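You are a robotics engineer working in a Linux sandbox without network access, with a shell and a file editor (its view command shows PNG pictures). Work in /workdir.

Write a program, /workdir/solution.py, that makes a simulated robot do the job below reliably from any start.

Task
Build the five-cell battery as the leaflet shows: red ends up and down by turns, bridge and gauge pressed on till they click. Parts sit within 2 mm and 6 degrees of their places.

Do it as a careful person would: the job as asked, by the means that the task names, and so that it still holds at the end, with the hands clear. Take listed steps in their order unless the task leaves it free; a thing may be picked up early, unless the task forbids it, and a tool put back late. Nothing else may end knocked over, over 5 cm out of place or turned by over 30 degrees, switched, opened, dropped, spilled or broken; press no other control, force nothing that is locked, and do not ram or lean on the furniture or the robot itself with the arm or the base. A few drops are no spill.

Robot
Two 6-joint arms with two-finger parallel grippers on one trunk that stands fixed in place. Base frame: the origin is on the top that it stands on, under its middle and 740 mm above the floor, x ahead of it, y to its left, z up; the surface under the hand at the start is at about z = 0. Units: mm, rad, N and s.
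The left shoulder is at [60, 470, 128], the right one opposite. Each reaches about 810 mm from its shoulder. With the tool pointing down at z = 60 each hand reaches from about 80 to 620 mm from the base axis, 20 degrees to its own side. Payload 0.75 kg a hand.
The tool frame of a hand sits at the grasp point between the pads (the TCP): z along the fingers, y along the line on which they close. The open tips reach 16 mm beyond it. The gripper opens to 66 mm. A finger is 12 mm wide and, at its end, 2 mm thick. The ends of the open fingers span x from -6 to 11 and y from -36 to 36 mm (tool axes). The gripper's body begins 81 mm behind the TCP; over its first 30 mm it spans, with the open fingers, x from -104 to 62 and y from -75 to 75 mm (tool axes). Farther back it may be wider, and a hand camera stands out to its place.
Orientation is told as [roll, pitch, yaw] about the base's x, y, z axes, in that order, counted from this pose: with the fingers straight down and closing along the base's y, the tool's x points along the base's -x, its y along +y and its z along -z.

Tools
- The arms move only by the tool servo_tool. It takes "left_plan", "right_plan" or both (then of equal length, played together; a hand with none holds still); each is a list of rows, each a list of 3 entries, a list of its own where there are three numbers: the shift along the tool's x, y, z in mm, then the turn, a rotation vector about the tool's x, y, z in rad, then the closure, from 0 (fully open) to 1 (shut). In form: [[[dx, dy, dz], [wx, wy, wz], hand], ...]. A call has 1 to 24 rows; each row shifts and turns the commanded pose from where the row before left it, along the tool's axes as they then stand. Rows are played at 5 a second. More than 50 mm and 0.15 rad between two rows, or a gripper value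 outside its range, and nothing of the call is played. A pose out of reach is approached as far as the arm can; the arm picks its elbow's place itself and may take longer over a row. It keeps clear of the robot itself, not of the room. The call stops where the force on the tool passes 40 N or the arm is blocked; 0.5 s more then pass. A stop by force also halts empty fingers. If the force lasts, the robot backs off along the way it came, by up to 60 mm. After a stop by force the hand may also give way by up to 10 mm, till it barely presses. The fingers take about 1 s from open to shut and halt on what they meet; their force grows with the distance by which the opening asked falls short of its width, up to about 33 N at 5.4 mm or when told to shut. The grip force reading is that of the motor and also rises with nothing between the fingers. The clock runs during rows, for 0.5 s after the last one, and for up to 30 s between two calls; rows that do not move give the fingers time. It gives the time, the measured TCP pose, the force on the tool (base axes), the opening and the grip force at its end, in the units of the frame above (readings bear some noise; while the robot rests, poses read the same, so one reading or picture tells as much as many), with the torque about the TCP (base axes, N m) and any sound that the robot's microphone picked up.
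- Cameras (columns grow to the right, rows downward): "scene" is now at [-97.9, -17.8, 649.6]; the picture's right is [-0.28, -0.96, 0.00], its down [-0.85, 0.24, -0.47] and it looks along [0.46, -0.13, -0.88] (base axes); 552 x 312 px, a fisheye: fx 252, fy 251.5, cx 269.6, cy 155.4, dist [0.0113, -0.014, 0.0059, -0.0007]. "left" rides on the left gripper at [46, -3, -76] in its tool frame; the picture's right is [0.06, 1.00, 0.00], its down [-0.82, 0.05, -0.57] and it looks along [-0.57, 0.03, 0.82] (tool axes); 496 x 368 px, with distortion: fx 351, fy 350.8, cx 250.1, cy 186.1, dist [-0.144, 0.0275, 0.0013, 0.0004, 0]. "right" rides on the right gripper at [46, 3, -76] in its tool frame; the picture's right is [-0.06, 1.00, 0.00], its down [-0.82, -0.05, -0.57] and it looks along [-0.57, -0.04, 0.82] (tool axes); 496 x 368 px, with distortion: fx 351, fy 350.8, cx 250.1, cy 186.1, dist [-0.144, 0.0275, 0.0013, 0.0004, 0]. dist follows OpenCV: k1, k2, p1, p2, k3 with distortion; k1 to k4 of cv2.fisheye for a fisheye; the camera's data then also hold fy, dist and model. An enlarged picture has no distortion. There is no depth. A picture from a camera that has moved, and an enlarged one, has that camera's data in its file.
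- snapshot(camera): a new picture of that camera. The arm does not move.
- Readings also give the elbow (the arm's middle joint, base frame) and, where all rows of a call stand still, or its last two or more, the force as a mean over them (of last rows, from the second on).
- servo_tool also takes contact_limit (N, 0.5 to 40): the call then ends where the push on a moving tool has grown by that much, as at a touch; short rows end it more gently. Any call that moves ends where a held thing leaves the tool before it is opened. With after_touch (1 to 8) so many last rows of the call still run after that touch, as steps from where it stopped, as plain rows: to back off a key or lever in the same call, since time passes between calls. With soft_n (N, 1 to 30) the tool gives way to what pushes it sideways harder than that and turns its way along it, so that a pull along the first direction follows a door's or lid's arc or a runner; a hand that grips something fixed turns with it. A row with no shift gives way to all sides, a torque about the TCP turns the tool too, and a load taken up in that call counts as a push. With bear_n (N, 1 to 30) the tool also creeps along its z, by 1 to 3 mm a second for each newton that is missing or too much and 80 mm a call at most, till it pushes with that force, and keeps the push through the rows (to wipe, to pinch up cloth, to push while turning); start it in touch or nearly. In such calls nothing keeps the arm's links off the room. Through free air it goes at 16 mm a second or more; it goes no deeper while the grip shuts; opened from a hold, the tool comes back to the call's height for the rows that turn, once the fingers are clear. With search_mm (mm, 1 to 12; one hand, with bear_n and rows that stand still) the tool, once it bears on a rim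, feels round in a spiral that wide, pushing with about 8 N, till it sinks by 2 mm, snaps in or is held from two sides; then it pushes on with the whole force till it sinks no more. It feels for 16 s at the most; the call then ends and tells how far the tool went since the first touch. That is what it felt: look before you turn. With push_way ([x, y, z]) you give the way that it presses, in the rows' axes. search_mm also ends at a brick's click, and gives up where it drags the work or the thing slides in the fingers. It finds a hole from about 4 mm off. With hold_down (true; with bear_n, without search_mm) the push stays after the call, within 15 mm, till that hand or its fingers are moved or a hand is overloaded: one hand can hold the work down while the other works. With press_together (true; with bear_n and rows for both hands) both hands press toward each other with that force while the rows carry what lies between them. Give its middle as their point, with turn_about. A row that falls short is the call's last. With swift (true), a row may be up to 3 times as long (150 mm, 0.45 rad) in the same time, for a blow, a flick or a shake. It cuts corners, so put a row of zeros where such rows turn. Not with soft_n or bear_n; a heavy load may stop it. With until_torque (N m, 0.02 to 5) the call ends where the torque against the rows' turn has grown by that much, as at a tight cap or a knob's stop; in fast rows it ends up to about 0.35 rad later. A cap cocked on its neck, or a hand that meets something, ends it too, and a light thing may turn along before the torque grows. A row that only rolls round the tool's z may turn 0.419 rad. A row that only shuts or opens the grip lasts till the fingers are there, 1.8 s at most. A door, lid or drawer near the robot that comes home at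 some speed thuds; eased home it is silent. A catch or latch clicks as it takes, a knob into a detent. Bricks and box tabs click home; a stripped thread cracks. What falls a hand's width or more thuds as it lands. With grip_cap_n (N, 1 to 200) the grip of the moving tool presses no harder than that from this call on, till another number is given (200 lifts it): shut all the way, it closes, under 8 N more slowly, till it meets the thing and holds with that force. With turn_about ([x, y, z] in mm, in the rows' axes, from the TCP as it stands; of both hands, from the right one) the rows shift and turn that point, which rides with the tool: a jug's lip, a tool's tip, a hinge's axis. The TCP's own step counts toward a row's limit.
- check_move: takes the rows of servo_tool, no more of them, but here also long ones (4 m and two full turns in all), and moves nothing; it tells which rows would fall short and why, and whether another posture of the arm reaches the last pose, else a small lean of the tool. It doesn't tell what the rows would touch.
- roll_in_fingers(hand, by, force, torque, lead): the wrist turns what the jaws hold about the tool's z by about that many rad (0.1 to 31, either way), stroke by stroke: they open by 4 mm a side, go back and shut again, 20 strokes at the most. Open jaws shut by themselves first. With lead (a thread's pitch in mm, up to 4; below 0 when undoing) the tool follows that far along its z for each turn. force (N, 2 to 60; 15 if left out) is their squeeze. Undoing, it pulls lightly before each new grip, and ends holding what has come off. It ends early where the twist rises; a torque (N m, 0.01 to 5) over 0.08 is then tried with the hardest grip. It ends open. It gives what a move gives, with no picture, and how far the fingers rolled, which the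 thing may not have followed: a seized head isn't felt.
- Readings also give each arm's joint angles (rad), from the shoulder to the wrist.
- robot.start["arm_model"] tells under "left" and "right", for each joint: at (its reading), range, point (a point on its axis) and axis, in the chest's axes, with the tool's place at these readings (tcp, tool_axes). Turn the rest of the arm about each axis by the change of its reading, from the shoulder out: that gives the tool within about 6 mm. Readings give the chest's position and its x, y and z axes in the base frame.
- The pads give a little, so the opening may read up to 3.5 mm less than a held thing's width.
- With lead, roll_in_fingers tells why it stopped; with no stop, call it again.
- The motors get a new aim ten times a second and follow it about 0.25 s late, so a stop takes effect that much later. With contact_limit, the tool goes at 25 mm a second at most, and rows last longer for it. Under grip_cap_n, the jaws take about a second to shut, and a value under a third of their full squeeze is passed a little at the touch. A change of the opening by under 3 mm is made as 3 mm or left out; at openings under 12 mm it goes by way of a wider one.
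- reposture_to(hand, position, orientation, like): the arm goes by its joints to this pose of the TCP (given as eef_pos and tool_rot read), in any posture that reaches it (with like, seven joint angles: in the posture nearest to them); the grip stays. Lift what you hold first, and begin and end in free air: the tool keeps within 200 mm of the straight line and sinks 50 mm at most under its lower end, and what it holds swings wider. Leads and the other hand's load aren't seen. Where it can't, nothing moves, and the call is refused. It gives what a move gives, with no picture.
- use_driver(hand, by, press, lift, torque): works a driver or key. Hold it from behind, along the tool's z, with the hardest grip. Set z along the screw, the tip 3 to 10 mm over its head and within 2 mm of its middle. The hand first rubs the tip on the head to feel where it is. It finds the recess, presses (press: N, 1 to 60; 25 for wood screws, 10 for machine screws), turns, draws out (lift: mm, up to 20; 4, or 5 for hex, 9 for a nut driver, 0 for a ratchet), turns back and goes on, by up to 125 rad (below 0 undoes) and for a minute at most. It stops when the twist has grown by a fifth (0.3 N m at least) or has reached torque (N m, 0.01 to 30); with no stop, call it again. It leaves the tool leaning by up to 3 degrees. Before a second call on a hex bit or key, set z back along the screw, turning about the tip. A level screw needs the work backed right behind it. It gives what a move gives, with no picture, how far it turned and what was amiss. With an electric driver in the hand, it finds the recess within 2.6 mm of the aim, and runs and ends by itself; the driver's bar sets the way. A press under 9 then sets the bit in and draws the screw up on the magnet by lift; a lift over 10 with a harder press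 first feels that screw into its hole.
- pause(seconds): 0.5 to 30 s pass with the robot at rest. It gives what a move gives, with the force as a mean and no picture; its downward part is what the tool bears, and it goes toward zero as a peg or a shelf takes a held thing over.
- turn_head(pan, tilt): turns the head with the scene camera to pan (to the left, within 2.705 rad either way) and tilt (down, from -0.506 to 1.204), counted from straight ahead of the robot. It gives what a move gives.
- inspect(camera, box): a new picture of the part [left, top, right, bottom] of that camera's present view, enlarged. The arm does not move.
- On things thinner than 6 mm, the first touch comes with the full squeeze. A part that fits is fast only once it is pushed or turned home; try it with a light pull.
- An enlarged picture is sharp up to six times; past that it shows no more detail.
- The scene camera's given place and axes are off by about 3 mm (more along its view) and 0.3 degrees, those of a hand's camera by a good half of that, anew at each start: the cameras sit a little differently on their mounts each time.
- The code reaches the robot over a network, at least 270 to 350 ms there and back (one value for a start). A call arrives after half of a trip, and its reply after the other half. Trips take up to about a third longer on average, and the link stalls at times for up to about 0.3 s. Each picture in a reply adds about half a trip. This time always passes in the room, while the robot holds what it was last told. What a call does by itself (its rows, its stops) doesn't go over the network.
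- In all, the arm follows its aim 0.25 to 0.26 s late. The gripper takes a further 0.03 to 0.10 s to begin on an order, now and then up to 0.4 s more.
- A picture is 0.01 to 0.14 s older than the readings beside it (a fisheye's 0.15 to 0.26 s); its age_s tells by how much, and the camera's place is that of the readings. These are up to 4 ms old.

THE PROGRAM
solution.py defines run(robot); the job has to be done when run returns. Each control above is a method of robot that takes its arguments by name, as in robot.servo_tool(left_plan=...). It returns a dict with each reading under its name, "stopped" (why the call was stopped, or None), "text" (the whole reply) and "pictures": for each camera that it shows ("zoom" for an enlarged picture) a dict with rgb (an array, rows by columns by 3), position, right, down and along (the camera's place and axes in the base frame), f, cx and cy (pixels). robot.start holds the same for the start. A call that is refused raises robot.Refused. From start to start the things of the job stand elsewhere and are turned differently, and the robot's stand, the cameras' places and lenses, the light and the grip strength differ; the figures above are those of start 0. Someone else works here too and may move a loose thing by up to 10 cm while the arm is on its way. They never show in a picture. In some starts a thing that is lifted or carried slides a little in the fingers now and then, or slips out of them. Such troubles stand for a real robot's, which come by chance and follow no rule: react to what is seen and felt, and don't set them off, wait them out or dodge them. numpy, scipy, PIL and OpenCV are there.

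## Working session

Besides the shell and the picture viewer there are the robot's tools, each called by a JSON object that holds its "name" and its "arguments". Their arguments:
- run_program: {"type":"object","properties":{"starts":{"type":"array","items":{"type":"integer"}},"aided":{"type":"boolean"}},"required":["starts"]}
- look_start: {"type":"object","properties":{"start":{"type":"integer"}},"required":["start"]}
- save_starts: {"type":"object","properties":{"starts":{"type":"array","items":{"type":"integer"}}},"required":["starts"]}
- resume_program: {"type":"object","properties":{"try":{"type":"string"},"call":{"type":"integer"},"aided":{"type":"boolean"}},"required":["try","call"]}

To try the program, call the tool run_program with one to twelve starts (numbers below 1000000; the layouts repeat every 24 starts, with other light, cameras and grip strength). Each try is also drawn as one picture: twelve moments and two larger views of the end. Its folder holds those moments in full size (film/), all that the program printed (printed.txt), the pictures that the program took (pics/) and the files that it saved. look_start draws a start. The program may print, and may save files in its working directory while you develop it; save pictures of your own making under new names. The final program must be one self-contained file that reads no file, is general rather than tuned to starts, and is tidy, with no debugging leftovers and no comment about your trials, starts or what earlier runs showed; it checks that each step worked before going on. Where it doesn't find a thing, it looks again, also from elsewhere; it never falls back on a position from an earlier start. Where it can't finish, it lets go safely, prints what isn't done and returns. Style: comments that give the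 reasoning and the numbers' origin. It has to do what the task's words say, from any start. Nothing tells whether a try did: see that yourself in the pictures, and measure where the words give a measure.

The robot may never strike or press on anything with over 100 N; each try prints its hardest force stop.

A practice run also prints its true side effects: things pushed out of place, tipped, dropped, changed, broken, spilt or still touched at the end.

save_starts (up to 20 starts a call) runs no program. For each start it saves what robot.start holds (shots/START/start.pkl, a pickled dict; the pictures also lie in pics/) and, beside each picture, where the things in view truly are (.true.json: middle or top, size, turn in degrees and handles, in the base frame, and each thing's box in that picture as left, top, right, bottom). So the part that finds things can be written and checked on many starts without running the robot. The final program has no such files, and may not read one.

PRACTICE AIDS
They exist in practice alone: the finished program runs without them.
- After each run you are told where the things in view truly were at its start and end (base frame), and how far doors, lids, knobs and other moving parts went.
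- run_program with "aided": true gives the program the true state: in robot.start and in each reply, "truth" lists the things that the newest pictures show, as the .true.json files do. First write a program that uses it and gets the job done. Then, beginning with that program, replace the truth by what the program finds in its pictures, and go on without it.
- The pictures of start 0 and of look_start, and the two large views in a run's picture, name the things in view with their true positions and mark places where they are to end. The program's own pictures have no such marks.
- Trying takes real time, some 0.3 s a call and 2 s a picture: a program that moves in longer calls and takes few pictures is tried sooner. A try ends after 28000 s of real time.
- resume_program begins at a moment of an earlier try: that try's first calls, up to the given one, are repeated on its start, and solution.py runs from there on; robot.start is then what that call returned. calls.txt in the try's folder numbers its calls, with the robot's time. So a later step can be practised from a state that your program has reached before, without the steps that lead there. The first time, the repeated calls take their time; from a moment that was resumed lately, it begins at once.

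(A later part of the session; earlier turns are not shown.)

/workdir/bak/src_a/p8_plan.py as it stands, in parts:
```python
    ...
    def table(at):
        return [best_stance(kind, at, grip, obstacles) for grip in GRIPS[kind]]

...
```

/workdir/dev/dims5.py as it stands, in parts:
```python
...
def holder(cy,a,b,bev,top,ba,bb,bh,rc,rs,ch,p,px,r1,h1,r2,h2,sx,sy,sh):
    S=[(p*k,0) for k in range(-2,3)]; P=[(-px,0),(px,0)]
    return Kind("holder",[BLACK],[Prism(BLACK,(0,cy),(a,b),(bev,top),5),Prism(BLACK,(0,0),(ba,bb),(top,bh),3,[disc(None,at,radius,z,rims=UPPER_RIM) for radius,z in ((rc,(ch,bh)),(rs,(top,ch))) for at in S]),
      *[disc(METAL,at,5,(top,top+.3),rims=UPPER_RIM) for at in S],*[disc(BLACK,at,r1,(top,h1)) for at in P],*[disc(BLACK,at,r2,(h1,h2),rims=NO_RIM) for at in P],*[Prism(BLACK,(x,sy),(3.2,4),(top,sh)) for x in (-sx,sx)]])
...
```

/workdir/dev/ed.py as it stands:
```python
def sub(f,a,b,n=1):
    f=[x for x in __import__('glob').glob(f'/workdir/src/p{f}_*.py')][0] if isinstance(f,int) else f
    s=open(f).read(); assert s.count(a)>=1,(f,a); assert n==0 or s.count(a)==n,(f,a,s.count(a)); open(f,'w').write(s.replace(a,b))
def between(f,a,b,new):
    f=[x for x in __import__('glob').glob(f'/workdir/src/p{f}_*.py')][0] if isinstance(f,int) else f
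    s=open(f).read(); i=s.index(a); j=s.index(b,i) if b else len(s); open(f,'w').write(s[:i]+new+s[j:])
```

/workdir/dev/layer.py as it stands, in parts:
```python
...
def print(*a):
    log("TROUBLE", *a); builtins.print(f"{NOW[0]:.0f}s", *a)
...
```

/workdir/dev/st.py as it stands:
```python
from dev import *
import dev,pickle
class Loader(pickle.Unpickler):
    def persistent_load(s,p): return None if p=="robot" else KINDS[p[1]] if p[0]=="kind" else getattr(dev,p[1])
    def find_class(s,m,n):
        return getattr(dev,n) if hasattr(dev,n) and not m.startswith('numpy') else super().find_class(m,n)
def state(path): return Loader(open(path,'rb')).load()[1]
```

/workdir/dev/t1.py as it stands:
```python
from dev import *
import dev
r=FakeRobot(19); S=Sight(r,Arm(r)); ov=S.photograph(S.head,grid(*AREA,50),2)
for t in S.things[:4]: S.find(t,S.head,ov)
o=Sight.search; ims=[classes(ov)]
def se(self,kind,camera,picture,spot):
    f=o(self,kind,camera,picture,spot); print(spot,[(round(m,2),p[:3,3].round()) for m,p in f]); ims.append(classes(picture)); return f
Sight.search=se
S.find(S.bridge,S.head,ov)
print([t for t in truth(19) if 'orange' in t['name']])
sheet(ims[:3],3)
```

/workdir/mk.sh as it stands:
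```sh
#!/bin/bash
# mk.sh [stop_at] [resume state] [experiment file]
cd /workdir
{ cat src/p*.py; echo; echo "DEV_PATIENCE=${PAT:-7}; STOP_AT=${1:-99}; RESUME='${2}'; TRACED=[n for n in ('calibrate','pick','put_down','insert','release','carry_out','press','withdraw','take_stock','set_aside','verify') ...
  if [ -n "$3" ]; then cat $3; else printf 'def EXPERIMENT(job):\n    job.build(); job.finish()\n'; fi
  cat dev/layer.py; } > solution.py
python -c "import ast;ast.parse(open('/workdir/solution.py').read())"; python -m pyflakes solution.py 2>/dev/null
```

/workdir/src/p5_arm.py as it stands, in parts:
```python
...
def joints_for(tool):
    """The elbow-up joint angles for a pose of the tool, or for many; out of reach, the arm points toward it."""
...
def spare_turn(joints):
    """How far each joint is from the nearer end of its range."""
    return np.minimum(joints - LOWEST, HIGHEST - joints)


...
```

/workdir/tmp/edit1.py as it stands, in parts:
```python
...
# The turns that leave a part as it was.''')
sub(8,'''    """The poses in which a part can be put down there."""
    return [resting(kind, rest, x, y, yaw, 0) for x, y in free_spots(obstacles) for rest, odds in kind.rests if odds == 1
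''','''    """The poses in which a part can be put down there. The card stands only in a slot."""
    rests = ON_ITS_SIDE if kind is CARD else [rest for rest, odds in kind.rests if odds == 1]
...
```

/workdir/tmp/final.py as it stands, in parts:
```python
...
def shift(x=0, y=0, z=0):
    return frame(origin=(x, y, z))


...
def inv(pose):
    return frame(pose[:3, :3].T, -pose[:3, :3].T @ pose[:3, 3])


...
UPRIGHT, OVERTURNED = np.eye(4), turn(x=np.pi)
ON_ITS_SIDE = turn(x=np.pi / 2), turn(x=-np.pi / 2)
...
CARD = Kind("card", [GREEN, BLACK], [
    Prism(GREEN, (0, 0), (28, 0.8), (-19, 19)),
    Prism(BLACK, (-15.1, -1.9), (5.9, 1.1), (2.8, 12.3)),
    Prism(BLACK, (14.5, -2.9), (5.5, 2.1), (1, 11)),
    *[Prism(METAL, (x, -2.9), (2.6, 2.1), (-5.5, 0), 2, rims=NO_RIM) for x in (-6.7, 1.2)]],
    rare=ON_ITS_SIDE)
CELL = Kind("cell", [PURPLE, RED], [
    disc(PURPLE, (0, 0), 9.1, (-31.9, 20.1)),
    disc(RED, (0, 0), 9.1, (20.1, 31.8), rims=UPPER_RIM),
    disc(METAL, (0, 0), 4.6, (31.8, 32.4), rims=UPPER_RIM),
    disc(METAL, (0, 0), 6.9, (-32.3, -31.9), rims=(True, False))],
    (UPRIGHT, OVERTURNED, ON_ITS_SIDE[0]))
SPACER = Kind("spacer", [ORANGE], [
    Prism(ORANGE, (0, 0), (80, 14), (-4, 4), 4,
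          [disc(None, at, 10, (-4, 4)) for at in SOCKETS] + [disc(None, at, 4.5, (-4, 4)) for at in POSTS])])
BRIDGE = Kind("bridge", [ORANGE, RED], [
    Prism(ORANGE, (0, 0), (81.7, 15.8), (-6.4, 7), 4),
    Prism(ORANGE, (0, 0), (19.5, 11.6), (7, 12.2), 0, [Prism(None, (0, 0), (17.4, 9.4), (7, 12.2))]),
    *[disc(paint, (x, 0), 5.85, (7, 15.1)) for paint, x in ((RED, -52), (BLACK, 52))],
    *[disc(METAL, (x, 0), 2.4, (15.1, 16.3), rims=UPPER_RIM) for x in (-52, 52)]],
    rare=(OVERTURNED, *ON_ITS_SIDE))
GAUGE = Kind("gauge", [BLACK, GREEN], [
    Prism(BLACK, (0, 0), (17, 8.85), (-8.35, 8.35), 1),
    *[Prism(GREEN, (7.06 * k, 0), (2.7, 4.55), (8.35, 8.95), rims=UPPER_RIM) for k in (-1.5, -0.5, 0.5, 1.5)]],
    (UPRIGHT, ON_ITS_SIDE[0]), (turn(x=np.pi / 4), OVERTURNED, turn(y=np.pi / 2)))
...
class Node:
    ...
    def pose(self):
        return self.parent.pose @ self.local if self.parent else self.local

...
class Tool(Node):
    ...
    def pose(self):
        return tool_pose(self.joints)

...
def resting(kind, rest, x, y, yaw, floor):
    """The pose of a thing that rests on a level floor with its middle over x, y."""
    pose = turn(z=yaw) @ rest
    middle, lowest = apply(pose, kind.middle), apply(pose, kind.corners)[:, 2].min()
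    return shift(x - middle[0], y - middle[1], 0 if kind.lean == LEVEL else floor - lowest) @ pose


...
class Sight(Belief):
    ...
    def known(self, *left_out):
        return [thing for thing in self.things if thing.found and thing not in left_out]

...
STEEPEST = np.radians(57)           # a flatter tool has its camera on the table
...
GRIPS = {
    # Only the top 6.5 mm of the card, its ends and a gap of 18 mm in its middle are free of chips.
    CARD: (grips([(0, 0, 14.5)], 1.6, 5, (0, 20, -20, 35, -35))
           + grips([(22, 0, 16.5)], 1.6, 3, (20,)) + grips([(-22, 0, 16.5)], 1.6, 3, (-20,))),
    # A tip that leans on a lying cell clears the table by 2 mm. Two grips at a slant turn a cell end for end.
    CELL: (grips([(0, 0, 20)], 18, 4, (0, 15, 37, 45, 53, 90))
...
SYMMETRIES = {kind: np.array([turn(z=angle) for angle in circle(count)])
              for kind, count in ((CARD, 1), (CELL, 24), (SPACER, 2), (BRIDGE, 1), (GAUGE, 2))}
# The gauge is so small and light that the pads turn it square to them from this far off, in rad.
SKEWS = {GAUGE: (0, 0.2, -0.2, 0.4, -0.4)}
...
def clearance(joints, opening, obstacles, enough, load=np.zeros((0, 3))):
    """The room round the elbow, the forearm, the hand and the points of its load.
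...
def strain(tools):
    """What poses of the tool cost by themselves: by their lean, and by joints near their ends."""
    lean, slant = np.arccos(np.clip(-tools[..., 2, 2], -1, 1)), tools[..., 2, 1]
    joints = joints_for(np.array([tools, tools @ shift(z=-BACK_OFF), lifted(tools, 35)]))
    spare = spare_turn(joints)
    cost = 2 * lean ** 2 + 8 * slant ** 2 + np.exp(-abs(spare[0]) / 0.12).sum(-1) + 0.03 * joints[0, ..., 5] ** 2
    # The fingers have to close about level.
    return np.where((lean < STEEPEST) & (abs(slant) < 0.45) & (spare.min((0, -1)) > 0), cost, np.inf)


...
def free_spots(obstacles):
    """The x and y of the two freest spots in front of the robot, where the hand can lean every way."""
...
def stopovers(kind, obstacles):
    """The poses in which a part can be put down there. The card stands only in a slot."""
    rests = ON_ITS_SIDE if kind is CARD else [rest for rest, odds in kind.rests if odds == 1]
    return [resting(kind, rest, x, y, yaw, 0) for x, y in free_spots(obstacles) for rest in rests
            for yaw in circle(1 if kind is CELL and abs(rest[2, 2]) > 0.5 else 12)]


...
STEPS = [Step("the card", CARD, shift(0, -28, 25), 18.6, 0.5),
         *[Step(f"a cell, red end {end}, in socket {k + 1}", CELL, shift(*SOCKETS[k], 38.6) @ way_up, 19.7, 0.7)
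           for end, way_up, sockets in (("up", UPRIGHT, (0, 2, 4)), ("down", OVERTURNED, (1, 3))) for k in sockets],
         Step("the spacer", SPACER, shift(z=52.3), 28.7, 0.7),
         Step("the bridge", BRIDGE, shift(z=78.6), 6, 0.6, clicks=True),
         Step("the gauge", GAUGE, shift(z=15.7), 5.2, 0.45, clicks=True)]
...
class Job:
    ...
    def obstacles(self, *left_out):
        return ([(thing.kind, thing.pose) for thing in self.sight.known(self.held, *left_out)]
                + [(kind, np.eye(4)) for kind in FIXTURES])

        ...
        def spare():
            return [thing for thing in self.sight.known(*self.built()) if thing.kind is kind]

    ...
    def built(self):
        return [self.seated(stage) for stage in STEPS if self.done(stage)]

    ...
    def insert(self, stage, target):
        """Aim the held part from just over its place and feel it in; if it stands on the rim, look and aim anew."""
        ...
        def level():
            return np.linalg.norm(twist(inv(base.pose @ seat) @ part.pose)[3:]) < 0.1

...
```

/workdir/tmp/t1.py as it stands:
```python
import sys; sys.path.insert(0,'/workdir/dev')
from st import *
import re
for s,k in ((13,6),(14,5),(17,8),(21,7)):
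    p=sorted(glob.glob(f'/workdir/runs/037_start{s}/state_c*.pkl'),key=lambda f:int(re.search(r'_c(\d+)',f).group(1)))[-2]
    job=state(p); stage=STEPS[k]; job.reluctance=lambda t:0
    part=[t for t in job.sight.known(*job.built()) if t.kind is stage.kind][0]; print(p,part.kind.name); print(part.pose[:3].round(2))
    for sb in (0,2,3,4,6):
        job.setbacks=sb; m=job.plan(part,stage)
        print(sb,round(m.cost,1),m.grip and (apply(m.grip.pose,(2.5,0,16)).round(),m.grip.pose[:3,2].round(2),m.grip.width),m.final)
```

View /workdir/runs/038_start63/film.png

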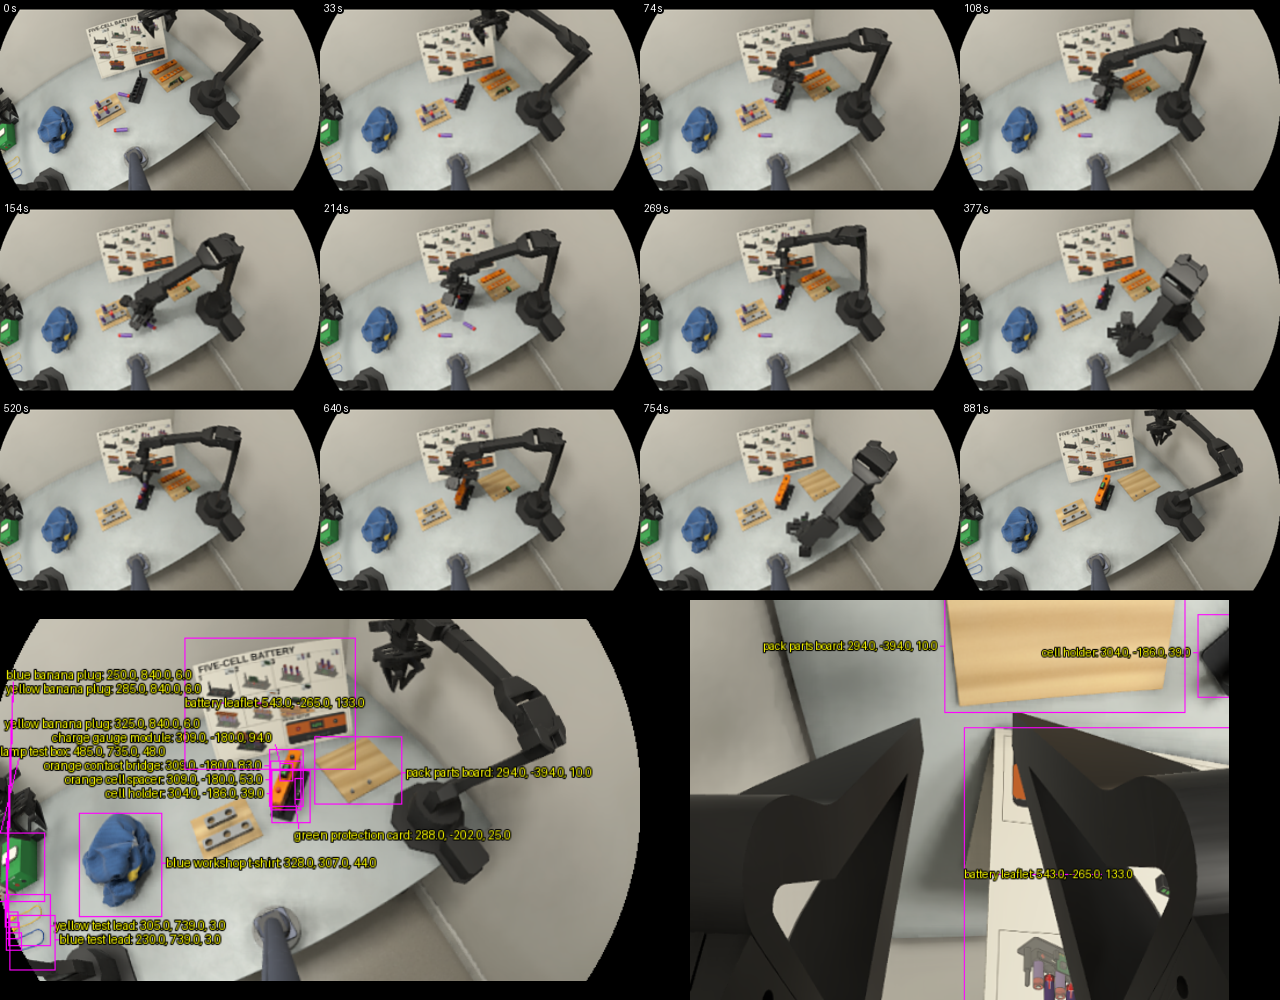

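```bash
cd /workdir; head -20 dev/dev.py; python - <<'EOF'
import sys
sys.path.insert(0, '/workdir/dev')
from ed import *
sub(8, '''    # The fingers have to close about level.
    return np.where((lean < STEEPEST) & (abs(slant) < 0.45) & (spare.min((0, -1)) > 0), cost, np.inf)''',
'''    # Where the fingers close at a slant of over 37 degrees, the lower end of their rail comes near the table.
    return np.where((lean < STEEPEST) & (abs(slant) < 0.6) & (spare.min((0, -1)) > 0), cost, np.inf)''')
EOF
cd dev; time python ../tmp/t1.py
```

```text
import sys,pickle,json,glob,time
def load(*parts):
    for p in parts: exec(compile(open(glob.glob(f'/workdir/src/p{p}_*.py')[0]).read(),glob.glob(f'/workdir/src/p{p}_*.py')[0],'exec'),globals())
load(*[int(f.split("/p")[-1][0]) for f in sorted(glob.glob("/workdir/src/p*.py"))])
np.set_printoptions(precision=2,suppress=True,linewidth=180)
def sheet(ims,cols,out='/workdir/tmp/a.png'):
    H=max(i.shape[0] for i in ims);W=max(i.shape[1] for i in ims)
    m=np.zeros((H*((len(ims)+cols-1)//cols),W*cols,3),np.uint8)
    for k,i in enumerate(ims): m[k//cols*H:k//cols*H+i.shape[0],k%cols*W:k%cols*W+i.shape[1]]=i
    cv2.imwrite(out,m)
def overlay(pic,bodies,which=None,scale=1,gamma=0.7,text=None,crop=None):
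    im=(255*(pic.rgb/255)**gamma).astype(np.uint8)[:,:,::-1].copy()
    hid=cv2.warpAffine(pic.hidden,np.array([[pic.pitch,0,0],[0,pic.pitch,0.]]),im.shape[1::-1],flags=cv2.INTER_NEAREST)>0; im[hid]=im[hid]//4*3+np.array([50,0,0],np.uint8)
    im=cv2.resize(im,None,fx=scale,fy=scale,interpolation=cv2.INTER_CUBIC)
    for i in (range(len(bodies)) if which is None else which):
        E=visible_edges(pic,[bodies[i]]+bodies[:i]+bodies[i+1:])
        if not len(E.points): continue
        off,w=find_edges(pic,E,3)
        for k,uv in enumerate(E.pixels):
            good=w[k]>0.15 and abs(off[k])<1.2
/workdir/runs/037_start13/state_c481.pkl spacer
[[   0.67   -0.64   -0.37  297.71]
 [   0.74    0.58    0.35 -311.6 ]
 [  -0.01   -0.51    0.86   14.97]]
0 14.2 (array([ 0.,  0., -2.]), array([-0.,  0., -1.]), 28) True
2 14.2 (array([ 0.,  0., -2.]), array([-0.,  0., -1.]), 28) True
3 14.2 (array([ 0.,  0., -2.]), array([-0.,  0., -1.]), 28) True
4 14.2 (array([ 0.,  0., -2.]), array([-0.,  0., -1.]), 28) True
6 14.2 (array([ 0.,  0., -2.]), array([-0.,  0., -1.]), 28) True
/workdir/runs/037_start14/state_c492.pkl cell
[[ -0.97   0.25  -0.02 285.09]
 [ -0.04  -0.06   1.   -30.12]
 [  0.25   0.97   0.07  17.02]]
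0 24.3 (array([  1.,  -4., -27.]), array([ 0.26, -0.97, -0.  ]), 18) False
2 24.3 (array([  1.,  -4., -27.]), array([ 0.26, -0.97, -0.  ]), 18) False
3 24.3 (array([  1.,  -4., -27.]), array([ 0.26, -0.97, -0.  ]), 18) False
4 24.3 (array([  1.,  -4., -27.]), array([ 0.26, -0.97, -0.  ]), 18) False
6 24.3 (array([  1.,  -4., -27.]), array([ 0.26, -0.97, -0.  ]), 18) False
/workdir/runs/037_start17/state_c581.pkl gauge
[[   0.62    0.78   -0.01  391.92]
 [   0.78   -0.62    0.01 -257.12]
 [   0.     -0.01   -1.     10.13]]
0 inf None False
2 inf None False
3 inf None False
4 inf None False
6 inf None False
/workdir/runs/037_start21/state_c672.pkl bridge
[[  -0.09    1.      0.    352.16]
 [  -1.     -0.09   -0.   -254.61]
 [  -0.     -0.      1.     18.05]]
0 10.9 (array([66.,  0., -4.]), array([ 0.,  0., -1.]), 32) False
2 10.9 (array([66.,  0., -4.]), array([ 0.,  0., -1.]), 32) False
3 10.9 (array([66.,  0., -4.]), array([ 0.,  0., -1.]), 32) False
4 10.9 (array([66.,  0., -4.]), array([ 0.,  0., -1.]), 32) False
6 10.9 (array([66.,  0., -4.]), array([ 0.,  0., -1.]), 32) False
real	0m56.857s
user	0m56.153s
sys	0m0.195s
```

```bash
cd /workdir/dev; cat > ../tmp/t3.py <<'EOF'
import sys; sys.path.insert(0,'/workdir/dev')
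from st import *
job=state('/workdir/runs/037_start17/state_c581.pkl'); stage=STEPS[8]; job.reluctance=lambda t:0
part=[t for t in job.sight.known(*job.built()) if t.kind is stage.kind][0]
print(job.holder.pose[:3].round(2)); print((inv(job.holder.pose)@part.pose)[:3].round(2))
obs=job.obstacles(part)
for g in GRIPS[GAUGE]:
  for sym in SYMMETRIES[GAUGE]:
    t=part.pose@sym@g.pose
    if -t[2,2]<0.5: continue
    gaps={k.name:round(min(clearance(joints_for(t@shift(z=-b)),g.width+5,[(k,p)],10)+b/12 for b in (0,12,28,45))) for k,p in obs}
    print(g.width,t[:3,2].round(2),round(float(strain(t)),1),spare_turn(joints_for(t)).round(2),{k:v for k,v in gaps.items() if v<2})
EOF
python ../tmp/t3.py | sort -u | head -40
```

```text
 [   0.      0.      1.     -0.01]]
 [  -0.32    0.95   -0.   -207.63]
 [  0.    -0.01  -1.    10.1 ]]
 [  0.94  -0.34   0.   -16.13]
17.8 [ 0.21  0.27 -0.94] 0.4 [2.45 0.96 0.85 2.67 0.22 2.33] {'holder': -4, 'bridge': -8, 'spacer': -3}
17.8 [ 0.21  0.27 -0.94] 0.6 [2.46 0.96 0.83 2.66 0.21 0.44] {'holder': -4, 'bridge': -8, 'spacer': -3}
17.8 [ 0.44  0.56 -0.71] 1.7 [2.58 0.98 0.54 0.95 0.1  2.22] {'parts board': 1}
17.8 [ 0.44  0.56 -0.71] 1.9 [2.57 0.99 0.55 0.98 0.09 0.58] {}
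17.8 [-0.01  0.01 -1.  ] 0.0 [2.38 0.8  1.14 2.94 0.67 2.62] {'holder': -7, 'bridge': -9, 'spacer': -4}
17.8 [-0.01  0.01 -1.  ] 0.5 [2.39 0.82 1.12 2.94 0.66 0.15] {'holder': -7, 'bridge': -9, 'spacer': -4}
17.8 [-0.22 -0.26 -0.94] 0.3 [2.33 0.59 0.84 2.86 0.7  2.7 ] {'leaflet': -6, 'holder': -5, 'bridge': -9, 'spacer': -5}
17.8 [-0.22 -0.26 -0.94] 1.1 [2.33 0.6  0.87 2.86 0.7  0.06] {'leaflet': -7, 'holder': -5, 'bridge': -9, 'spacer': -5}
17.8 [-0.45 -0.55 -0.71] inf [2.29 0.26 0.42 2.78 0.17 2.71] {'leaflet': -7, 'bridge': -1, 'spacer': -1}
17.8 [-0.45 -0.55 -0.71] inf [2.29 0.28 0.45 2.78 0.18 0.04] {'leaflet': -7, 'bridge': -1, 'spacer': -1}
34 [ 0.26 -0.21 -0.94] 0.3 [2.19 0.83 1.04 2.51 0.59 1.52] {'bridge': -11}
34 [ 0.26 -0.21 -0.94] 0.3 [2.21 0.83 1.05 2.51 0.59 1.25] {'bridge': -12, 'cell': 0}
34 [ 0.55 -0.44 -0.71] 1.2 [1.99 0.72 1.   2.01 0.75 2.06] {'holder': -7, 'bridge': -11, 'spacer': -8, 'cell': -4, 'card': -2}
34 [ 0.55 -0.44 -0.71] 1.4 [2.   0.73 1.   2.01 0.76 0.71] {'holder': -3, 'bridge': -12, 'spacer': -9, 'cell': -2, 'card': -2}
34 [-0.01  0.01 -1.  ] 0.1 [2.38 0.81 1.13 2.94 0.66 1.05] {}
34 [-0.01  0.01 -1.  ] 0.1 [2.39 0.81 1.13 2.94 0.66 1.72] {'leaflet': 0, 'bridge': -5}
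34 [-0.27  0.22 -0.94] 0.3 [2.55 0.7  1.05 2.61 0.87 2.04] {'leaflet': -6}
34 [-0.27  0.22 -0.94] 0.4 [2.54 0.71 1.06 2.61 0.87 0.73] {'leaflet': -2}
34 [-0.56  0.45 -0.7 ] 1.3 [2.7  0.49 0.88 2.34 0.6  2.25] {'leaflet': -46}
34 [-0.56  0.45 -0.7 ] 1.5 [2.69 0.5  0.89 2.34 0.6  0.52] {'leaflet': -43}
[[   0.95    0.32   -0.    296.74]
[[  0.34   0.94  -0.01 106.06]
```

```bash
cd /workdir; python - <<'EOF'
import sys
sys.path.insert(0, '/workdir/dev')
from ed import *
sub(8, '''    """The poses in which a part can be put down there. The card stands only in a slot."""
    rests = ON_ITS_SIDE if kind is CARD else [rest for rest, odds in kind.rests if odds == 1]
    return [resting(kind, rest, x, y, yaw, 0) for x, y in free_spots(obstacles) for rest in rests
''', '''    """The poses in which a part can be put down there."""
    return [resting(kind, rest, x, y, yaw, 0) for x, y in free_spots(obstacles) for rest in STEADY[kind]
''')
sub(8, '''# The gauge is so small and light that''', '''# The ways in which a part stays put on the bare table. The card stands only in a slot.
STEADY = {CARD: ON_ITS_SIDE, CELL: (UPRIGHT, OVERTURNED, ON_ITS_SIDE[0]), SPACER: [UPRIGHT], BRIDGE: [UPRIGHT],
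          GAUGE: (UPRIGHT, OVERTURNED, ON_ITS_SIDE[0])}
# The gauge is so small and light that''')
EOF
cd dev; sed -i 's/for sb in (0,2,3,4,6)/for sb in (0,)/' ../tmp/t1.py; time python ../tmp/t1.py; cd ..; for s in 13 14 17 21; do echo "== $s"; grep -E "TROUBLE|STATE" runs/037_start$s/log.txt | awk '/no grip/{n++} n<2' | tail -6 | cut -c1-120; done; cat tmp/e1.py
```

```text
/workdir/runs/037_start13/state_c481.pkl spacer
[[   0.67   -0.64   -0.37  297.71]
 [   0.74    0.58    0.35 -311.6 ]
 [  -0.01   -0.51    0.86   14.97]]
0 14.2 (array([ 0.,  0., -2.]), array([-0.,  0., -1.]), 28) True
/workdir/runs/037_start14/state_c492.pkl cell
[[ -0.97   0.25  -0.02 285.09]
 [ -0.04  -0.06   1.   -30.12]
 [  0.25   0.97   0.07  17.02]]
0 24.3 (array([  1.,  -4., -27.]), array([ 0.26, -0.97, -0.  ]), 18) False
/workdir/runs/037_start17/state_c581.pkl gauge
[[   0.62    0.78   -0.01  391.92]
 [   0.78   -0.62    0.01 -257.12]
 [   0.     -0.01   -1.     10.13]]
0 25.5 (array([-0., -0.,  2.]), array([-0., -0.,  1.]), 34) False
/workdir/runs/037_start21/state_c672.pkl bridge
[[  -0.09    1.      0.    352.16]
 [  -1.     -0.09   -0.   -254.61]
 [  -0.     -0.      1.     18.05]]
0 10.9 (array([66.,  0., -4.]), array([ 0.,  0., -1.]), 32) False
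== 13
510s c290 TROUBLE A setback: the part has left the fingers.
510s c290 STATE c290 after call 290
517s c308 STATE c308 after call 308
517s c308 TROUBLE A setback: no grip reaches the spacer.
517s c308 STATE c308 after call 308
529s c321 STATE c321 after call 321
== 14
496s c282 STATE c282 after call 282
501s c298 STATE c298 after call 298
579s c340 STATE c340 after call 340
579s c340 TROUBLE A setback: no grip reaches the cell.
579s c340 STATE c340 after call 340
590s c355 STATE c355 after call 355
== 17
954s c546 TROUBLE A setback: the gauge is not where it was.
954s c546 STATE c546 after call 546
987s c563 STATE c563 after call 563
987s c563 TROUBLE A setback: no grip reaches the gauge.
987s c563 STATE c563 after call 563
993s c569 STATE c569 after call 569
== 21
723s c492 TROUBLE A setback: the part has left the fingers.
723s c492 STATE c492 after call 492
732s c510 STATE c510 after call 510
798s c537 TROUBLE A setback: no grip reaches the bridge.
798s c537 STATE c537 after call 537
809s c550 STATE c550 after call 550
def trial_insert(self, stage, target):
    part, base = self.held, self.base(stage)
    seat = inv(base.pose) @ target
    nose = apply(inv(seat), (*seat[:2, 3], apply(seat, part.kind.corners)[:, 2].min()))
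    def tool_at(height, aside=(0, 0)): return lifted(base.pose @ shift(*aside) @ seat, height) @ inv(part.local)
    def off(): return apply(inv(base.pose) @ part.pose, nose) - apply(seat, nose)
    def look(s): self.look_at_load(s, self.holder, base)
    self.travel(tool_at(stage.depth + 28)); look(2)
    clicks = self.arm.clicks
    for aside in TRIALS:
        self.straight(tool_at(stage.depth + 7), free=False)
        self.sight.nudged(self.holder, 0.5); look(0.5)
        self.home_in(tool_at(stage.depth + 2.5, aside), stage.aim, 8, apply(part.local, nose))
        log("NOTE ==== ", aside, "aim", off(), "holder", self.holder.pose[:2, 3], "grip", np.degrees(twist(part.local)[3:]), part.local[:3, 3])
        cut = 12 if stage.depth > 10 else 0
        self.lower(tool_at(cut, aside), stage.depth + 2.5 - cut, TOUCH, (0.75 * stage.depth - cut, stage.depth + 4.5 - cut))
        log("NOTE   end", off())
        self.sight.nudged(self.holder, 1); look(1); log("NOTE   after look", off())
        if self.arm.clicks > clicks: break
        if off()[2] < stage.depth - 1: self.straight(lifted(self.tool.pose, stage.depth + 2 - off()[2]), 0.1, free=False)
    raise SystemExit
TRIALS = [(0, 0), (0, 1.2), (0, -1.2), (1.3, 0), (-1.3, 0), (1, 1.5), (-1, -1.8), (0, 0)]
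def EXPERIMENT(job):
    Job.insert = trial_insert
    job.carry_out(STEPS[8])
real	0m16.296s
user	0m16.266s
sys	0m0.129s
```

```bash
cd /workdir; PAT=10 ./mk.sh 99 /workdir/runs/037_start17/state_c563.pkl; grep -n "def EXPERIMENT" -A2 solution.py
```

```text
1811:def EXPERIMENT(job):
1812-    job.build(); job.finish()
1813-
```

{"name": "resume_program", "arguments": {"try": "037_start17", "call": 563}}

```text
start 17: the program ran to its end; ended at 1211 s after 112 calls; force stops 0; side effects: none; picture: runs/039_start17/film.png
truly, at the start (base frame, mm): cell holder middle [292.0, -214.0, 39.0], turned -20.0 degrees; green protection card middle [220.0, -366.0, 25.0], turned -84.0 degrees; purple lithium cell middle [136.0, 25.0, 9.0], turned -8.0 degrees; purple lithium cell middle [262.0, 60.0, 39.0], turned -90.0 degrees; purple lithium cell middle [307.0, -52.0, 15.0], turned 41.0 degrees; purple lithium cell middle [318.0, 35.0, 39.0], turned -90.0 degrees; purple lithium cell middle [262.0, -40.0, 39.0], turned -90.0 degrees; orange cell spacer middle [286.0, -399.0, 11.0], turned -84.0 degrees; orange contact bridge middle [368.0, -421.0, 18.0], turned -81.0 degrees; charge gauge module middle [220.0, -520.0, 9.0], turned 173.0 degrees; blue workshop t-shirt middle [328.0, 308.0, 44.0], its own corners (two of the hem, then the upper outer ends) [[422.0, 316.0, 4.0], [318.0, 288.0, 2.0], [408.0, 436.0, 12.0], [397.0, 248.0, 1.0]], the middle of its top edge [217.0, 340.0, 4.0], 12% lying open; pack parts board middle [291.0, -399.0, 10.0], turned -84.0 degrees; lamp test box middle [485.0, 735.0, 48.0], turned -90.0 degrees; yellow test lead middle [305.0, 739.0, 3.0]; blue test lead middle [230.0, 739.0, 3.0]; battery leaflet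 middle [542.0, -198.0, 133.0], turned -99.0 degrees
truly, at the end (base frame, mm): cell holder middle [292.0, -213.0, 39.0], turned -19.0 degrees; green protection card middle [285.0, -234.0, 25.0], turned -19.0 degrees; orange cell spacer middle [294.0, -205.0, 53.0], turned 161.0 degrees; orange contact bridge middle [294.0, -205.0, 83.0], turned -19.0 degrees; charge gauge module middle [294.0, -205.0, 94.0], turned -19.0 degrees; blue workshop t-shirt middle [328.0, 308.0, 44.0], its own corners (two of the hem, then the upper outer ends) [[422.0, 316.0, 4.0], [318.0, 288.0, 2.0], [408.0, 436.0, 12.0], [397.0, 248.0, 1.0]], the middle of its top edge [217.0, 340.0, 4.0], 12% lying open; pack parts board middle [287.0, -400.0, 10.0], turned -84.0 degrees; lamp test box middle [485.0, 735.0, 48.0], turned -90.0 degrees; yellow test lead middle [305.0, 739.0, 3.0]; blue test lead middle [230.0, 739.0, 3.0]; battery leaflet middle [542.0, -198.0, 133.0], turned -99.0 degrees; yellow banana plug middle [325.0, 840.0, 6.0], turned -1.0 degrees; yellow banana plug middle [285.0, 840.0, 6.0], turned -2.0 degrees; blue banana plug middle [250.0, 840.0, 6.0], turned -176.0 degrees
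1010s A setback: the gauge is not where it was.
1100s A setback: the part has left the fingers.
1211s The battery is built; bridge and gauge have clicked.
```

```bash
cd /workdir; grep -E "DO |TROUBLE|False" runs/039_start17/log.txt | cut -c1-170; grep -B8 "left the fingers" runs/039_start17/log.txt | cut -c1-200; PAT=10 ./mk.sh 99 /workdir/runs/037_start13/state_c308.pkl
```

```text
0s c563 DO take_stock
0s c568 DO carry_out the gauge
0s c568 DO pick gauge@[ 391. -257.   10.] up[-0.03 -0.04 -1.  ] cost 38.8 skew 0 w34 at [-0. -0.  2.] dir [-0. -0.  1.]
1010s c571   #5 hand gauge False m0.86 q0.94 n1 moved [1.4 0.7 3.3] [-2.1  2.6 -1.4] sig [4.6 4.6 2.5]
1010s c573 TROUBLE A setback: the gauge is not where it was.
1010s c573 DO withdraw
1023s c577 DO take_stock
1023s c582 DO carry_out the gauge
1023s c582 DO pick gauge@[ 392. -257.   10.] up[ 0.8  -0.59  0.04] cost 27.0 skew -0.2 w34 at [-0. -2. -0.] dir [-0. -1. -0.]
1050s c591 DO put_down @[ 140. -130.    9.] up[-0.5  -0.87  0.  ]
1072s c600 DO release
1077s c604 DO pick gauge@[ 141. -130.    9.] up[-0.48 -0.88 -0.02] cost 16.9 skew 0 w34 at [-0. -2. -2.] dir [-0.   -0.71 -0.71]
1093s c611 DO put_down @[140. -50.   8.] up[0. 0. 1.]
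1100s c612 TROUBLE A setback: the part has left the fingers.
1100s c612 DO withdraw
1106s c614 DO take_stock
1106s c619   #23 head gauge False m0.26 q0.53 n4 moved [-20.7   2.4  25.2] [-0.4 -0.1  0. ] sig [1.2 1.1 1.3]
1106s c621 DO carry_out the gauge
1106s c621 DO pick gauge@[183. -17.   9.] up[0.04 0.03 1.  ] cost 11.5 skew -0.4 w34 at [ 0.  0. -0.] dir [ 0.  0. -1.]
1134s c631 DO insert the gauge @[ 297. -208.   94.] up[0.01 0.   1.  ]
1199s c669 DO release
1204s c672 DO verify the gauge gauge@[ 298. -206.   94.] up[-0.01 -0.01  1.  ]
1204s c674 DO withdraw
1211s c675 TROUBLE The battery is built; bridge and gauge have clicked.
1085s c606   #17 hand gauge True m0.98 q0.98 n1 moved [-0.9 -0.5 -0.9] [0.3 0.1 0.1] sig [3.7 2.7 4. ]
1087s c607     follow n4 at [ 145. -156.   31.] err [-0.5  0.5 -1.1] dq [ 2  6 -2  1  0  2] F [-0.6, -2.4, 1.9] w 46.00
1087s c608   #18 hand gauge True m0.92 q0.98 n1 moved [-0.1 -0.3 -0.6] [ 0.   0.1 -0. ] sig [0.7 1.1 1.9]
1090s c609     follow n5 at [ 153. -145.   20.] err [-0.4 -0.4 -0. ] dq [ -1  -4  -2  16 -10 -17] F [0.2, -2.8, 1.5] w 46.00
1093s c611     follow n4 at [ 152. -144.   55.] err [-0.4  0.1  0.7] dq [  5  -1   2 -10   7  13] F [-0.7, 0.9, -2.7] w 32.80
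1093s c611 DO put_down @[140. -50.   8.] up[0. 0. 1.]
1100s c612 TEXT servo_tool ['heard: thud', 'stopped in row 8 (right hand): the held thing left the tool; the commanded pose is now the measured one']
1100s c612     follow n25 at [ 225. -101.  138.] err [ 68.9 -51.1  76.5] dq [  403  -506   393 -2082  -569   903] F [0.4, -0.2, -0.1] w 0.00
1100s c612 TROUBLE A setback: the part has left the fingers.
```

{"name": "resume_program", "arguments": {"try": "037_start13", "call": 308}}

```text
start 13: the program ran to its end; ended at 785 s after 176 calls; force stops 0; side effects: none; picture: runs/040_start13/film.png
truly, at the start (base frame, mm): cell holder middle [292.0, -199.0, 39.0], turned -6.0 degrees; green protection card middle [222.0, -360.0, 25.0], turned -88.0 degrees; purple lithium cell middle [229.0, -6.0, 15.0], turned 5.0 degrees; purple lithium cell middle [261.0, 49.0, 39.0], turned -87.0 degrees; purple lithium cell middle [320.0, -23.0, 39.0], turned -87.0 degrees; purple lithium cell middle [318.0, 27.0, 39.0], turned -87.0 degrees; purple lithium cell middle [244.0, -75.0, 15.0], turned -146.0 degrees; orange cell spacer middle [285.0, -399.0, 11.0], turned -88.0 degrees; orange contact bridge middle [348.0, -397.0, 18.0], turned -88.0 degrees; charge gauge module middle [227.0, -470.0, 15.0], turned -114.0 degrees; cell rack board middle [291.0, 0.0, 11.0], turned -87.0 degrees; pack parts board middle [290.0, -399.0, 10.0], turned -88.0 degrees; battery leaflet middle [546.0, -163.0, 133.0], turned -83.0 degrees; blue workshop t-shirt middle [328.0, 307.0, 44.0], its own corners (two of the hem, then the upper outer ends) [[422.0, 316.0, 4.0], [318.0, 288.0, 2.0], [409.0, 436.0, 12.0], [397.0, 248.0, 1.0]], the middle of its top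 edge [218.0, 340.0, 4.0], 12% lying open
truly, at the end (base frame, mm): cell holder middle [294.0, -199.0, 39.0], turned -5.0 degrees; green protection card middle [292.0, -221.0, 25.0], turned -5.0 degrees; purple lithium cell middle [271.0, -189.0, 39.0], turned 41.0 degrees; purple lithium cell middle [247.0, -186.0, 39.0], turned -153.0 degrees; purple lithium cell middle [319.0, -193.0, 39.0], turned -153.0 degrees; purple lithium cell middle [295.0, -191.0, 39.0], turned -65.0 degrees; orange cell spacer middle [295.0, -190.0, 53.0], turned 174.0 degrees; orange contact bridge middle [295.0, -191.0, 83.0], turned -5.0 degrees; charge gauge module middle [295.0, -191.0, 94.0], turned -5.0 degrees; blue workshop t-shirt middle [328.0, 307.0, 44.0], its own corners (two of the hem, then the upper outer ends) [[422.0, 316.0, 4.0], [318.0, 288.0, 2.0], [409.0, 436.0, 12.0], [397.0, 248.0, 1.0]], the middle of its top edge [218.0, 340.0, 4.0], 12% lying open; pack parts board middle [287.0, -399.0, 10.0], turned -89.0 degrees; yellow test lead middle [305.0, 739.0, 3.0]; lamp test box middle [485.0, 735.0, 48.0], turned -90.0 degrees; blue test lead middle [230.0, 739.0, 3.0]; battery leaflet middle [546.0, -163.0, 133.0], turned -83.0 degrees
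551s A setback: stopped in row 7 (right hand): the force on the tool changed by as much as was asked; the commanded pose now lies on the row's line, as far along as the tool got.
706s A setback: the gauge is not where it was.
784s The battery is built; bridge and gauge have clicked.
```

```bash
cd /workdir; grep -E "DO |TROUBLE|False" runs/040_start13/log.txt | cut -c1-170 | head -12; PAT=10 ./mk.sh 99 /workdir/runs/037_start14/state_c340.pkl
```

```text
0s c308 DO take_stock
0s c320 DO carry_out the spacer
0s c320 DO pick spacer@[ 296. -311.   16.] up[-0.37  0.34  0.87] cost 12.1 skew 0 w28 at [ 0.  0. -2.] dir [-0.  0. -1.]
551s c327 TROUBLE A setback: stopped in row 7 (right hand): the force on the tool changed by as much as was asked; the commanded pose now lies on the row's line, as far a
551s c327 DO withdraw
565s c331 DO take_stock
565s c343 DO calibrate
591s c353   #44 hand card False m0.48 q0.54 n2 moved [ 0.1  0.1 -0.2] [-0.1 -0.   0. ] sig [0.5 0.3 1. ]
591s c353 DO carry_out the spacer
591s c353 DO pick spacer@[ 298. -311.   15.] up[-0.32  0.34  0.88] cost 13.2 skew 0 w28 at [ 0.  0. -2.] dir [-0.  0. -1.]
607s c360 DO insert the spacer @[ 287. -187.   52.] up[-0.  0.  1.]
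642s c384 DO release
```

{"name": "resume_program", "arguments": {"try": "037_start14", "call": 340}}

```text
start 14: the program ran to its end; ended at 925 s after 221 calls; force stops 0; side effects: none; picture: runs/041_start14/film.png
truly, at the start (base frame, mm): cell holder middle [281.0, -182.0, 39.0], turned 66.0 degrees; green protection card middle [221.0, -351.0, 25.0], turned -86.0 degrees; purple lithium cell middle [295.0, -32.0, 15.0], turned 7.0 degrees; purple lithium cell middle [262.0, 60.0, 39.0], turned -90.0 degrees; purple lithium cell middle [347.0, -100.0, 9.0], turned 88.0 degrees; purple lithium cell middle [318.0, 35.0, 39.0], turned -90.0 degrees; purple lithium cell middle [229.0, -50.0, 15.0], turned 2.0 degrees; orange cell spacer middle [286.0, -387.0, 11.0], turned -86.0 degrees; orange contact bridge middle [349.0, -382.0, 18.0], turned -86.0 degrees; charge gauge module middle [233.0, -474.0, 15.0], turned -29.0 degrees; pack parts board middle [291.0, -386.0, 10.0], turned -86.0 degrees; blue workshop t-shirt middle [328.0, 307.0, 44.0], its own corners (two of the hem, then the upper outer ends) [[422.0, 316.0, 4.0], [318.0, 288.0, 2.0], [409.0, 436.0, 12.0], [397.0, 248.0, 1.0]], the middle of its top edge [218.0, 340.0, 4.0], 12% lying open; lamp test box middle [485.0, 735.0, 48.0], turned -90.0 degrees; yellow test lead middle [305.0, 739.0, 3.0]; blue test lead middle [230.0, 739.0, 3.0]; battery leaflet middle [546.0, -91.0, 133.0], turned -104.0 degrees
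truly, at the end (base frame, mm): cell holder middle [282.0, -180.0, 39.0], turned 66.0 degrees; green protection card middle [303.0, -190.0, 25.0], turned 66.0 degrees; orange cell spacer middle [275.0, -177.0, 53.0], turned -114.0 degrees; orange contact bridge middle [275.0, -177.0, 83.0], turned 66.0 degrees; charge gauge module middle [275.0, -177.0, 94.0], turned 66.0 degrees; blue workshop t-shirt middle [328.0, 307.0, 44.0], its own corners (two of the hem, then the upper outer ends) [[422.0, 316.0, 4.0], [318.0, 288.0, 2.0], [409.0, 436.0, 12.0], [397.0, 248.0, 1.0]], the middle of its top edge [218.0, 340.0, 4.0], 12% lying open; pack parts board middle [285.0, -387.0, 10.0], turned -85.0 degrees; lamp test box middle [485.0, 735.0, 48.0], turned -90.0 degrees; yellow test lead middle [305.0, 739.0, 3.0]; blue test lead middle [230.0, 739.0, 3.0]; yellow banana plug middle [325.0, 840.0, 6.0], turned -1.0 degrees
925s The battery is built; bridge and gauge have clicked.
```

```bash
cd /workdir; grep -E "DO |TROUBLE|False" runs/041_start14/log.txt | cut -c1-170 | head -24; PAT=10 ./mk.sh 99 /workdir/runs/037_start21/state_c537.pkl
```

```text
0s c340 DO take_stock
0s c352 DO carry_out a cell, red end down, in socket 4
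0s c354 DO pick cell@[285. -30.  17.] up[-0.02  1.    0.07] cost 24.2 skew 0 w18 at [  1.  -4. -27.] dir [ 0.26 -0.97 -0.  ]
616s c366 DO put_down @[ 140. -110.    9.] up[0.87 0.5  0.  ]
636s c375 DO release
641s c379 DO pick cell@[ 142. -109.    9.] up[0.86 0.5  0.02] cost 10.5 skew 0 w18 at [  1.  -3. -18.] dir [ 0.21 -0.77  0.6 ]
655s c386 DO put_down @[ 140. -190.   32.] up[ 0. -0. -1.]
677s c398 DO release
682s c402 DO pick cell@[ 140. -190.   32.] up[ 0.01 -0.01 -1.  ] cost 3.4 skew 0 w18 at [  0.   0. -16.] dir [0. 0. 1.]
699s c410 DO insert a cell, red end down, in socket 4 @[ 279. -161.   39.] up[ 0.  0. -1.]
735s c435 DO release
740s c438 DO verify a cell, red end down, in socket 4 cell@[ 280. -161.   39.] up[ 0.    0.01 -1.  ]
740s c440 DO carry_out the spacer
740s c440 DO pick spacer@[ 273. -392.   11.] up[ 0.01 -0.    1.  ] cost 4.8 skew 0 w28 at [ 0.  0. -2.] dir [ 0.  0. -1.]
757s c448 DO insert the spacer @[ 269. -183.   53.] up[ 0. -0.  1.]
798s c477 DO release
803s c480 DO verify the spacer spacer@[ 270. -183.   53.] up[ 0. -0.  1.]
803s c482 DO carry_out the bridge
803s c482 DO pick bridge@[ 335. -387.   13.] up[ 0.01 -0.    1.  ] cost 4.3 skew 0 w32 at [ 0.  0. -4.] dir [ 0.  0. -1.]
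827s c493 DO insert the bridge @[ 269. -182.   79.] up[ 0. -0.  1.]
862s c514 DO release
866s c517 DO verify the bridge bridge@[ 270. -183.   78.] up[-0.01 -0.01  1.  ]
866s c519 DO carry_out the gauge
866s c529 DO pick gauge@[ 219. -479.   15.] up[ 0.02 -0.    1.  ] cost 4.8 skew 0 w17.8 at [-0.  0. -0.] dir [-0.  0. -1.]
```

{"name": "resume_program", "arguments": {"try": "037_start21", "call": 537}}

```text
start 21: the program ran to its end; ended at 1019 s after 157 calls; force stops 0; side effects: none; picture: runs/042_start21/film.png
truly, at the start (base frame, mm): cell holder middle [320.0, -189.0, 39.0], turned -97.0 degrees; green protection card middle [220.0, -356.0, 25.0], turned -88.0 degrees; purple lithium cell middle [272.0, 0.0, 39.0], turned -92.0 degrees; purple lithium cell middle [274.0, 50.0, 39.0], turned -92.0 degrees; purple lithium cell middle [327.0, -27.0, 39.0], turned -92.0 degrees; purple lithium cell middle [329.0, 23.0, 39.0], turned -92.0 degrees; purple lithium cell middle [294.0, -75.0, 15.0], turned 106.0 degrees; orange cell spacer middle [284.0, -394.0, 11.0], turned -88.0 degrees; orange contact bridge middle [346.0, -391.0, 18.0], turned -88.0 degrees; charge gauge module middle [221.0, -465.0, 15.0], turned 154.0 degrees; cell rack board middle [300.0, -1.0, 11.0], turned -92.0 degrees; pack parts board middle [289.0, -393.0, 10.0], turned -88.0 degrees; blue workshop t-shirt middle [328.0, 308.0, 44.0], its own corners (two of the hem, then the upper outer ends) [[422.0, 316.0, 4.0], [318.0, 288.0, 2.0], [408.0, 436.0, 12.0], [397.0, 248.0, 1.0]], the middle of its top edge [217.0, 340.0, 4.0], 12% lying open; battery leaflet middle [544.0, -208.0, 133.0], turned -79.0 degrees
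truly, at the end (base frame, mm): cell holder middle [324.0, -189.0, 39.0], turned -98.0 degrees; green protection card middle [301.0, -186.0, 25.0], turned -98.0 degrees; purple lithium cell middle [332.0, -190.0, 39.0], turned -99.0 degrees; purple lithium cell middle [329.0, -214.0, 39.0], turned 35.0 degrees; purple lithium cell middle [338.0, -142.0, 39.0], turned -69.0 degrees; purple lithium cell middle [335.0, -166.0, 39.0], turned -85.0 degrees; purple lithium cell middle [325.0, -238.0, 39.0], turned 119.0 degrees; orange cell spacer middle [332.0, -190.0, 53.0], turned -98.0 degrees; orange contact bridge middle [332.0, -190.0, 83.0], turned -98.0 degrees; charge gauge module middle [299.0, -423.0, 15.0], turned 161.0 degrees; blue workshop t-shirt middle [328.0, 308.0, 44.0], its own corners (two of the hem, then the upper outer ends) [[422.0, 316.0, 4.0], [318.0, 288.0, 2.0], [408.0, 436.0, 12.0], [397.0, 248.0, 1.0]], the middle of its top edge [217.0, 340.0, 4.0], 12% lying open; pack parts board middle [288.0, -393.0, 10.0], turned -88.0 degrees; yellow test lead middle [305.0, 739.0, 3.0]; lamp test box middle [485.0, 735.0, 48.0], turned -90.0 degrees; battery leaflet middle [544.0, -208.0, 133.0], turned -79.0 degrees; blue test lead middle [230.0, 739.0, 3.0]
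902s A setback: the gauge is not where it was.
917s A setback: no grip reaches the gauge.
924s A setback: no grip reaches the gauge.
950s A setback: no grip reaches the gauge.
957s A setback: no grip reaches the gauge.
964s A setback: no grip reaches the gauge.
971s A setback: no grip reaches the gauge.
997s A setback: no grip reaches the gauge.
1005s A setback: no grip reaches the gauge.
1012s A setback: no grip reaches the gauge.
1019s Not in place: the gauge.
```

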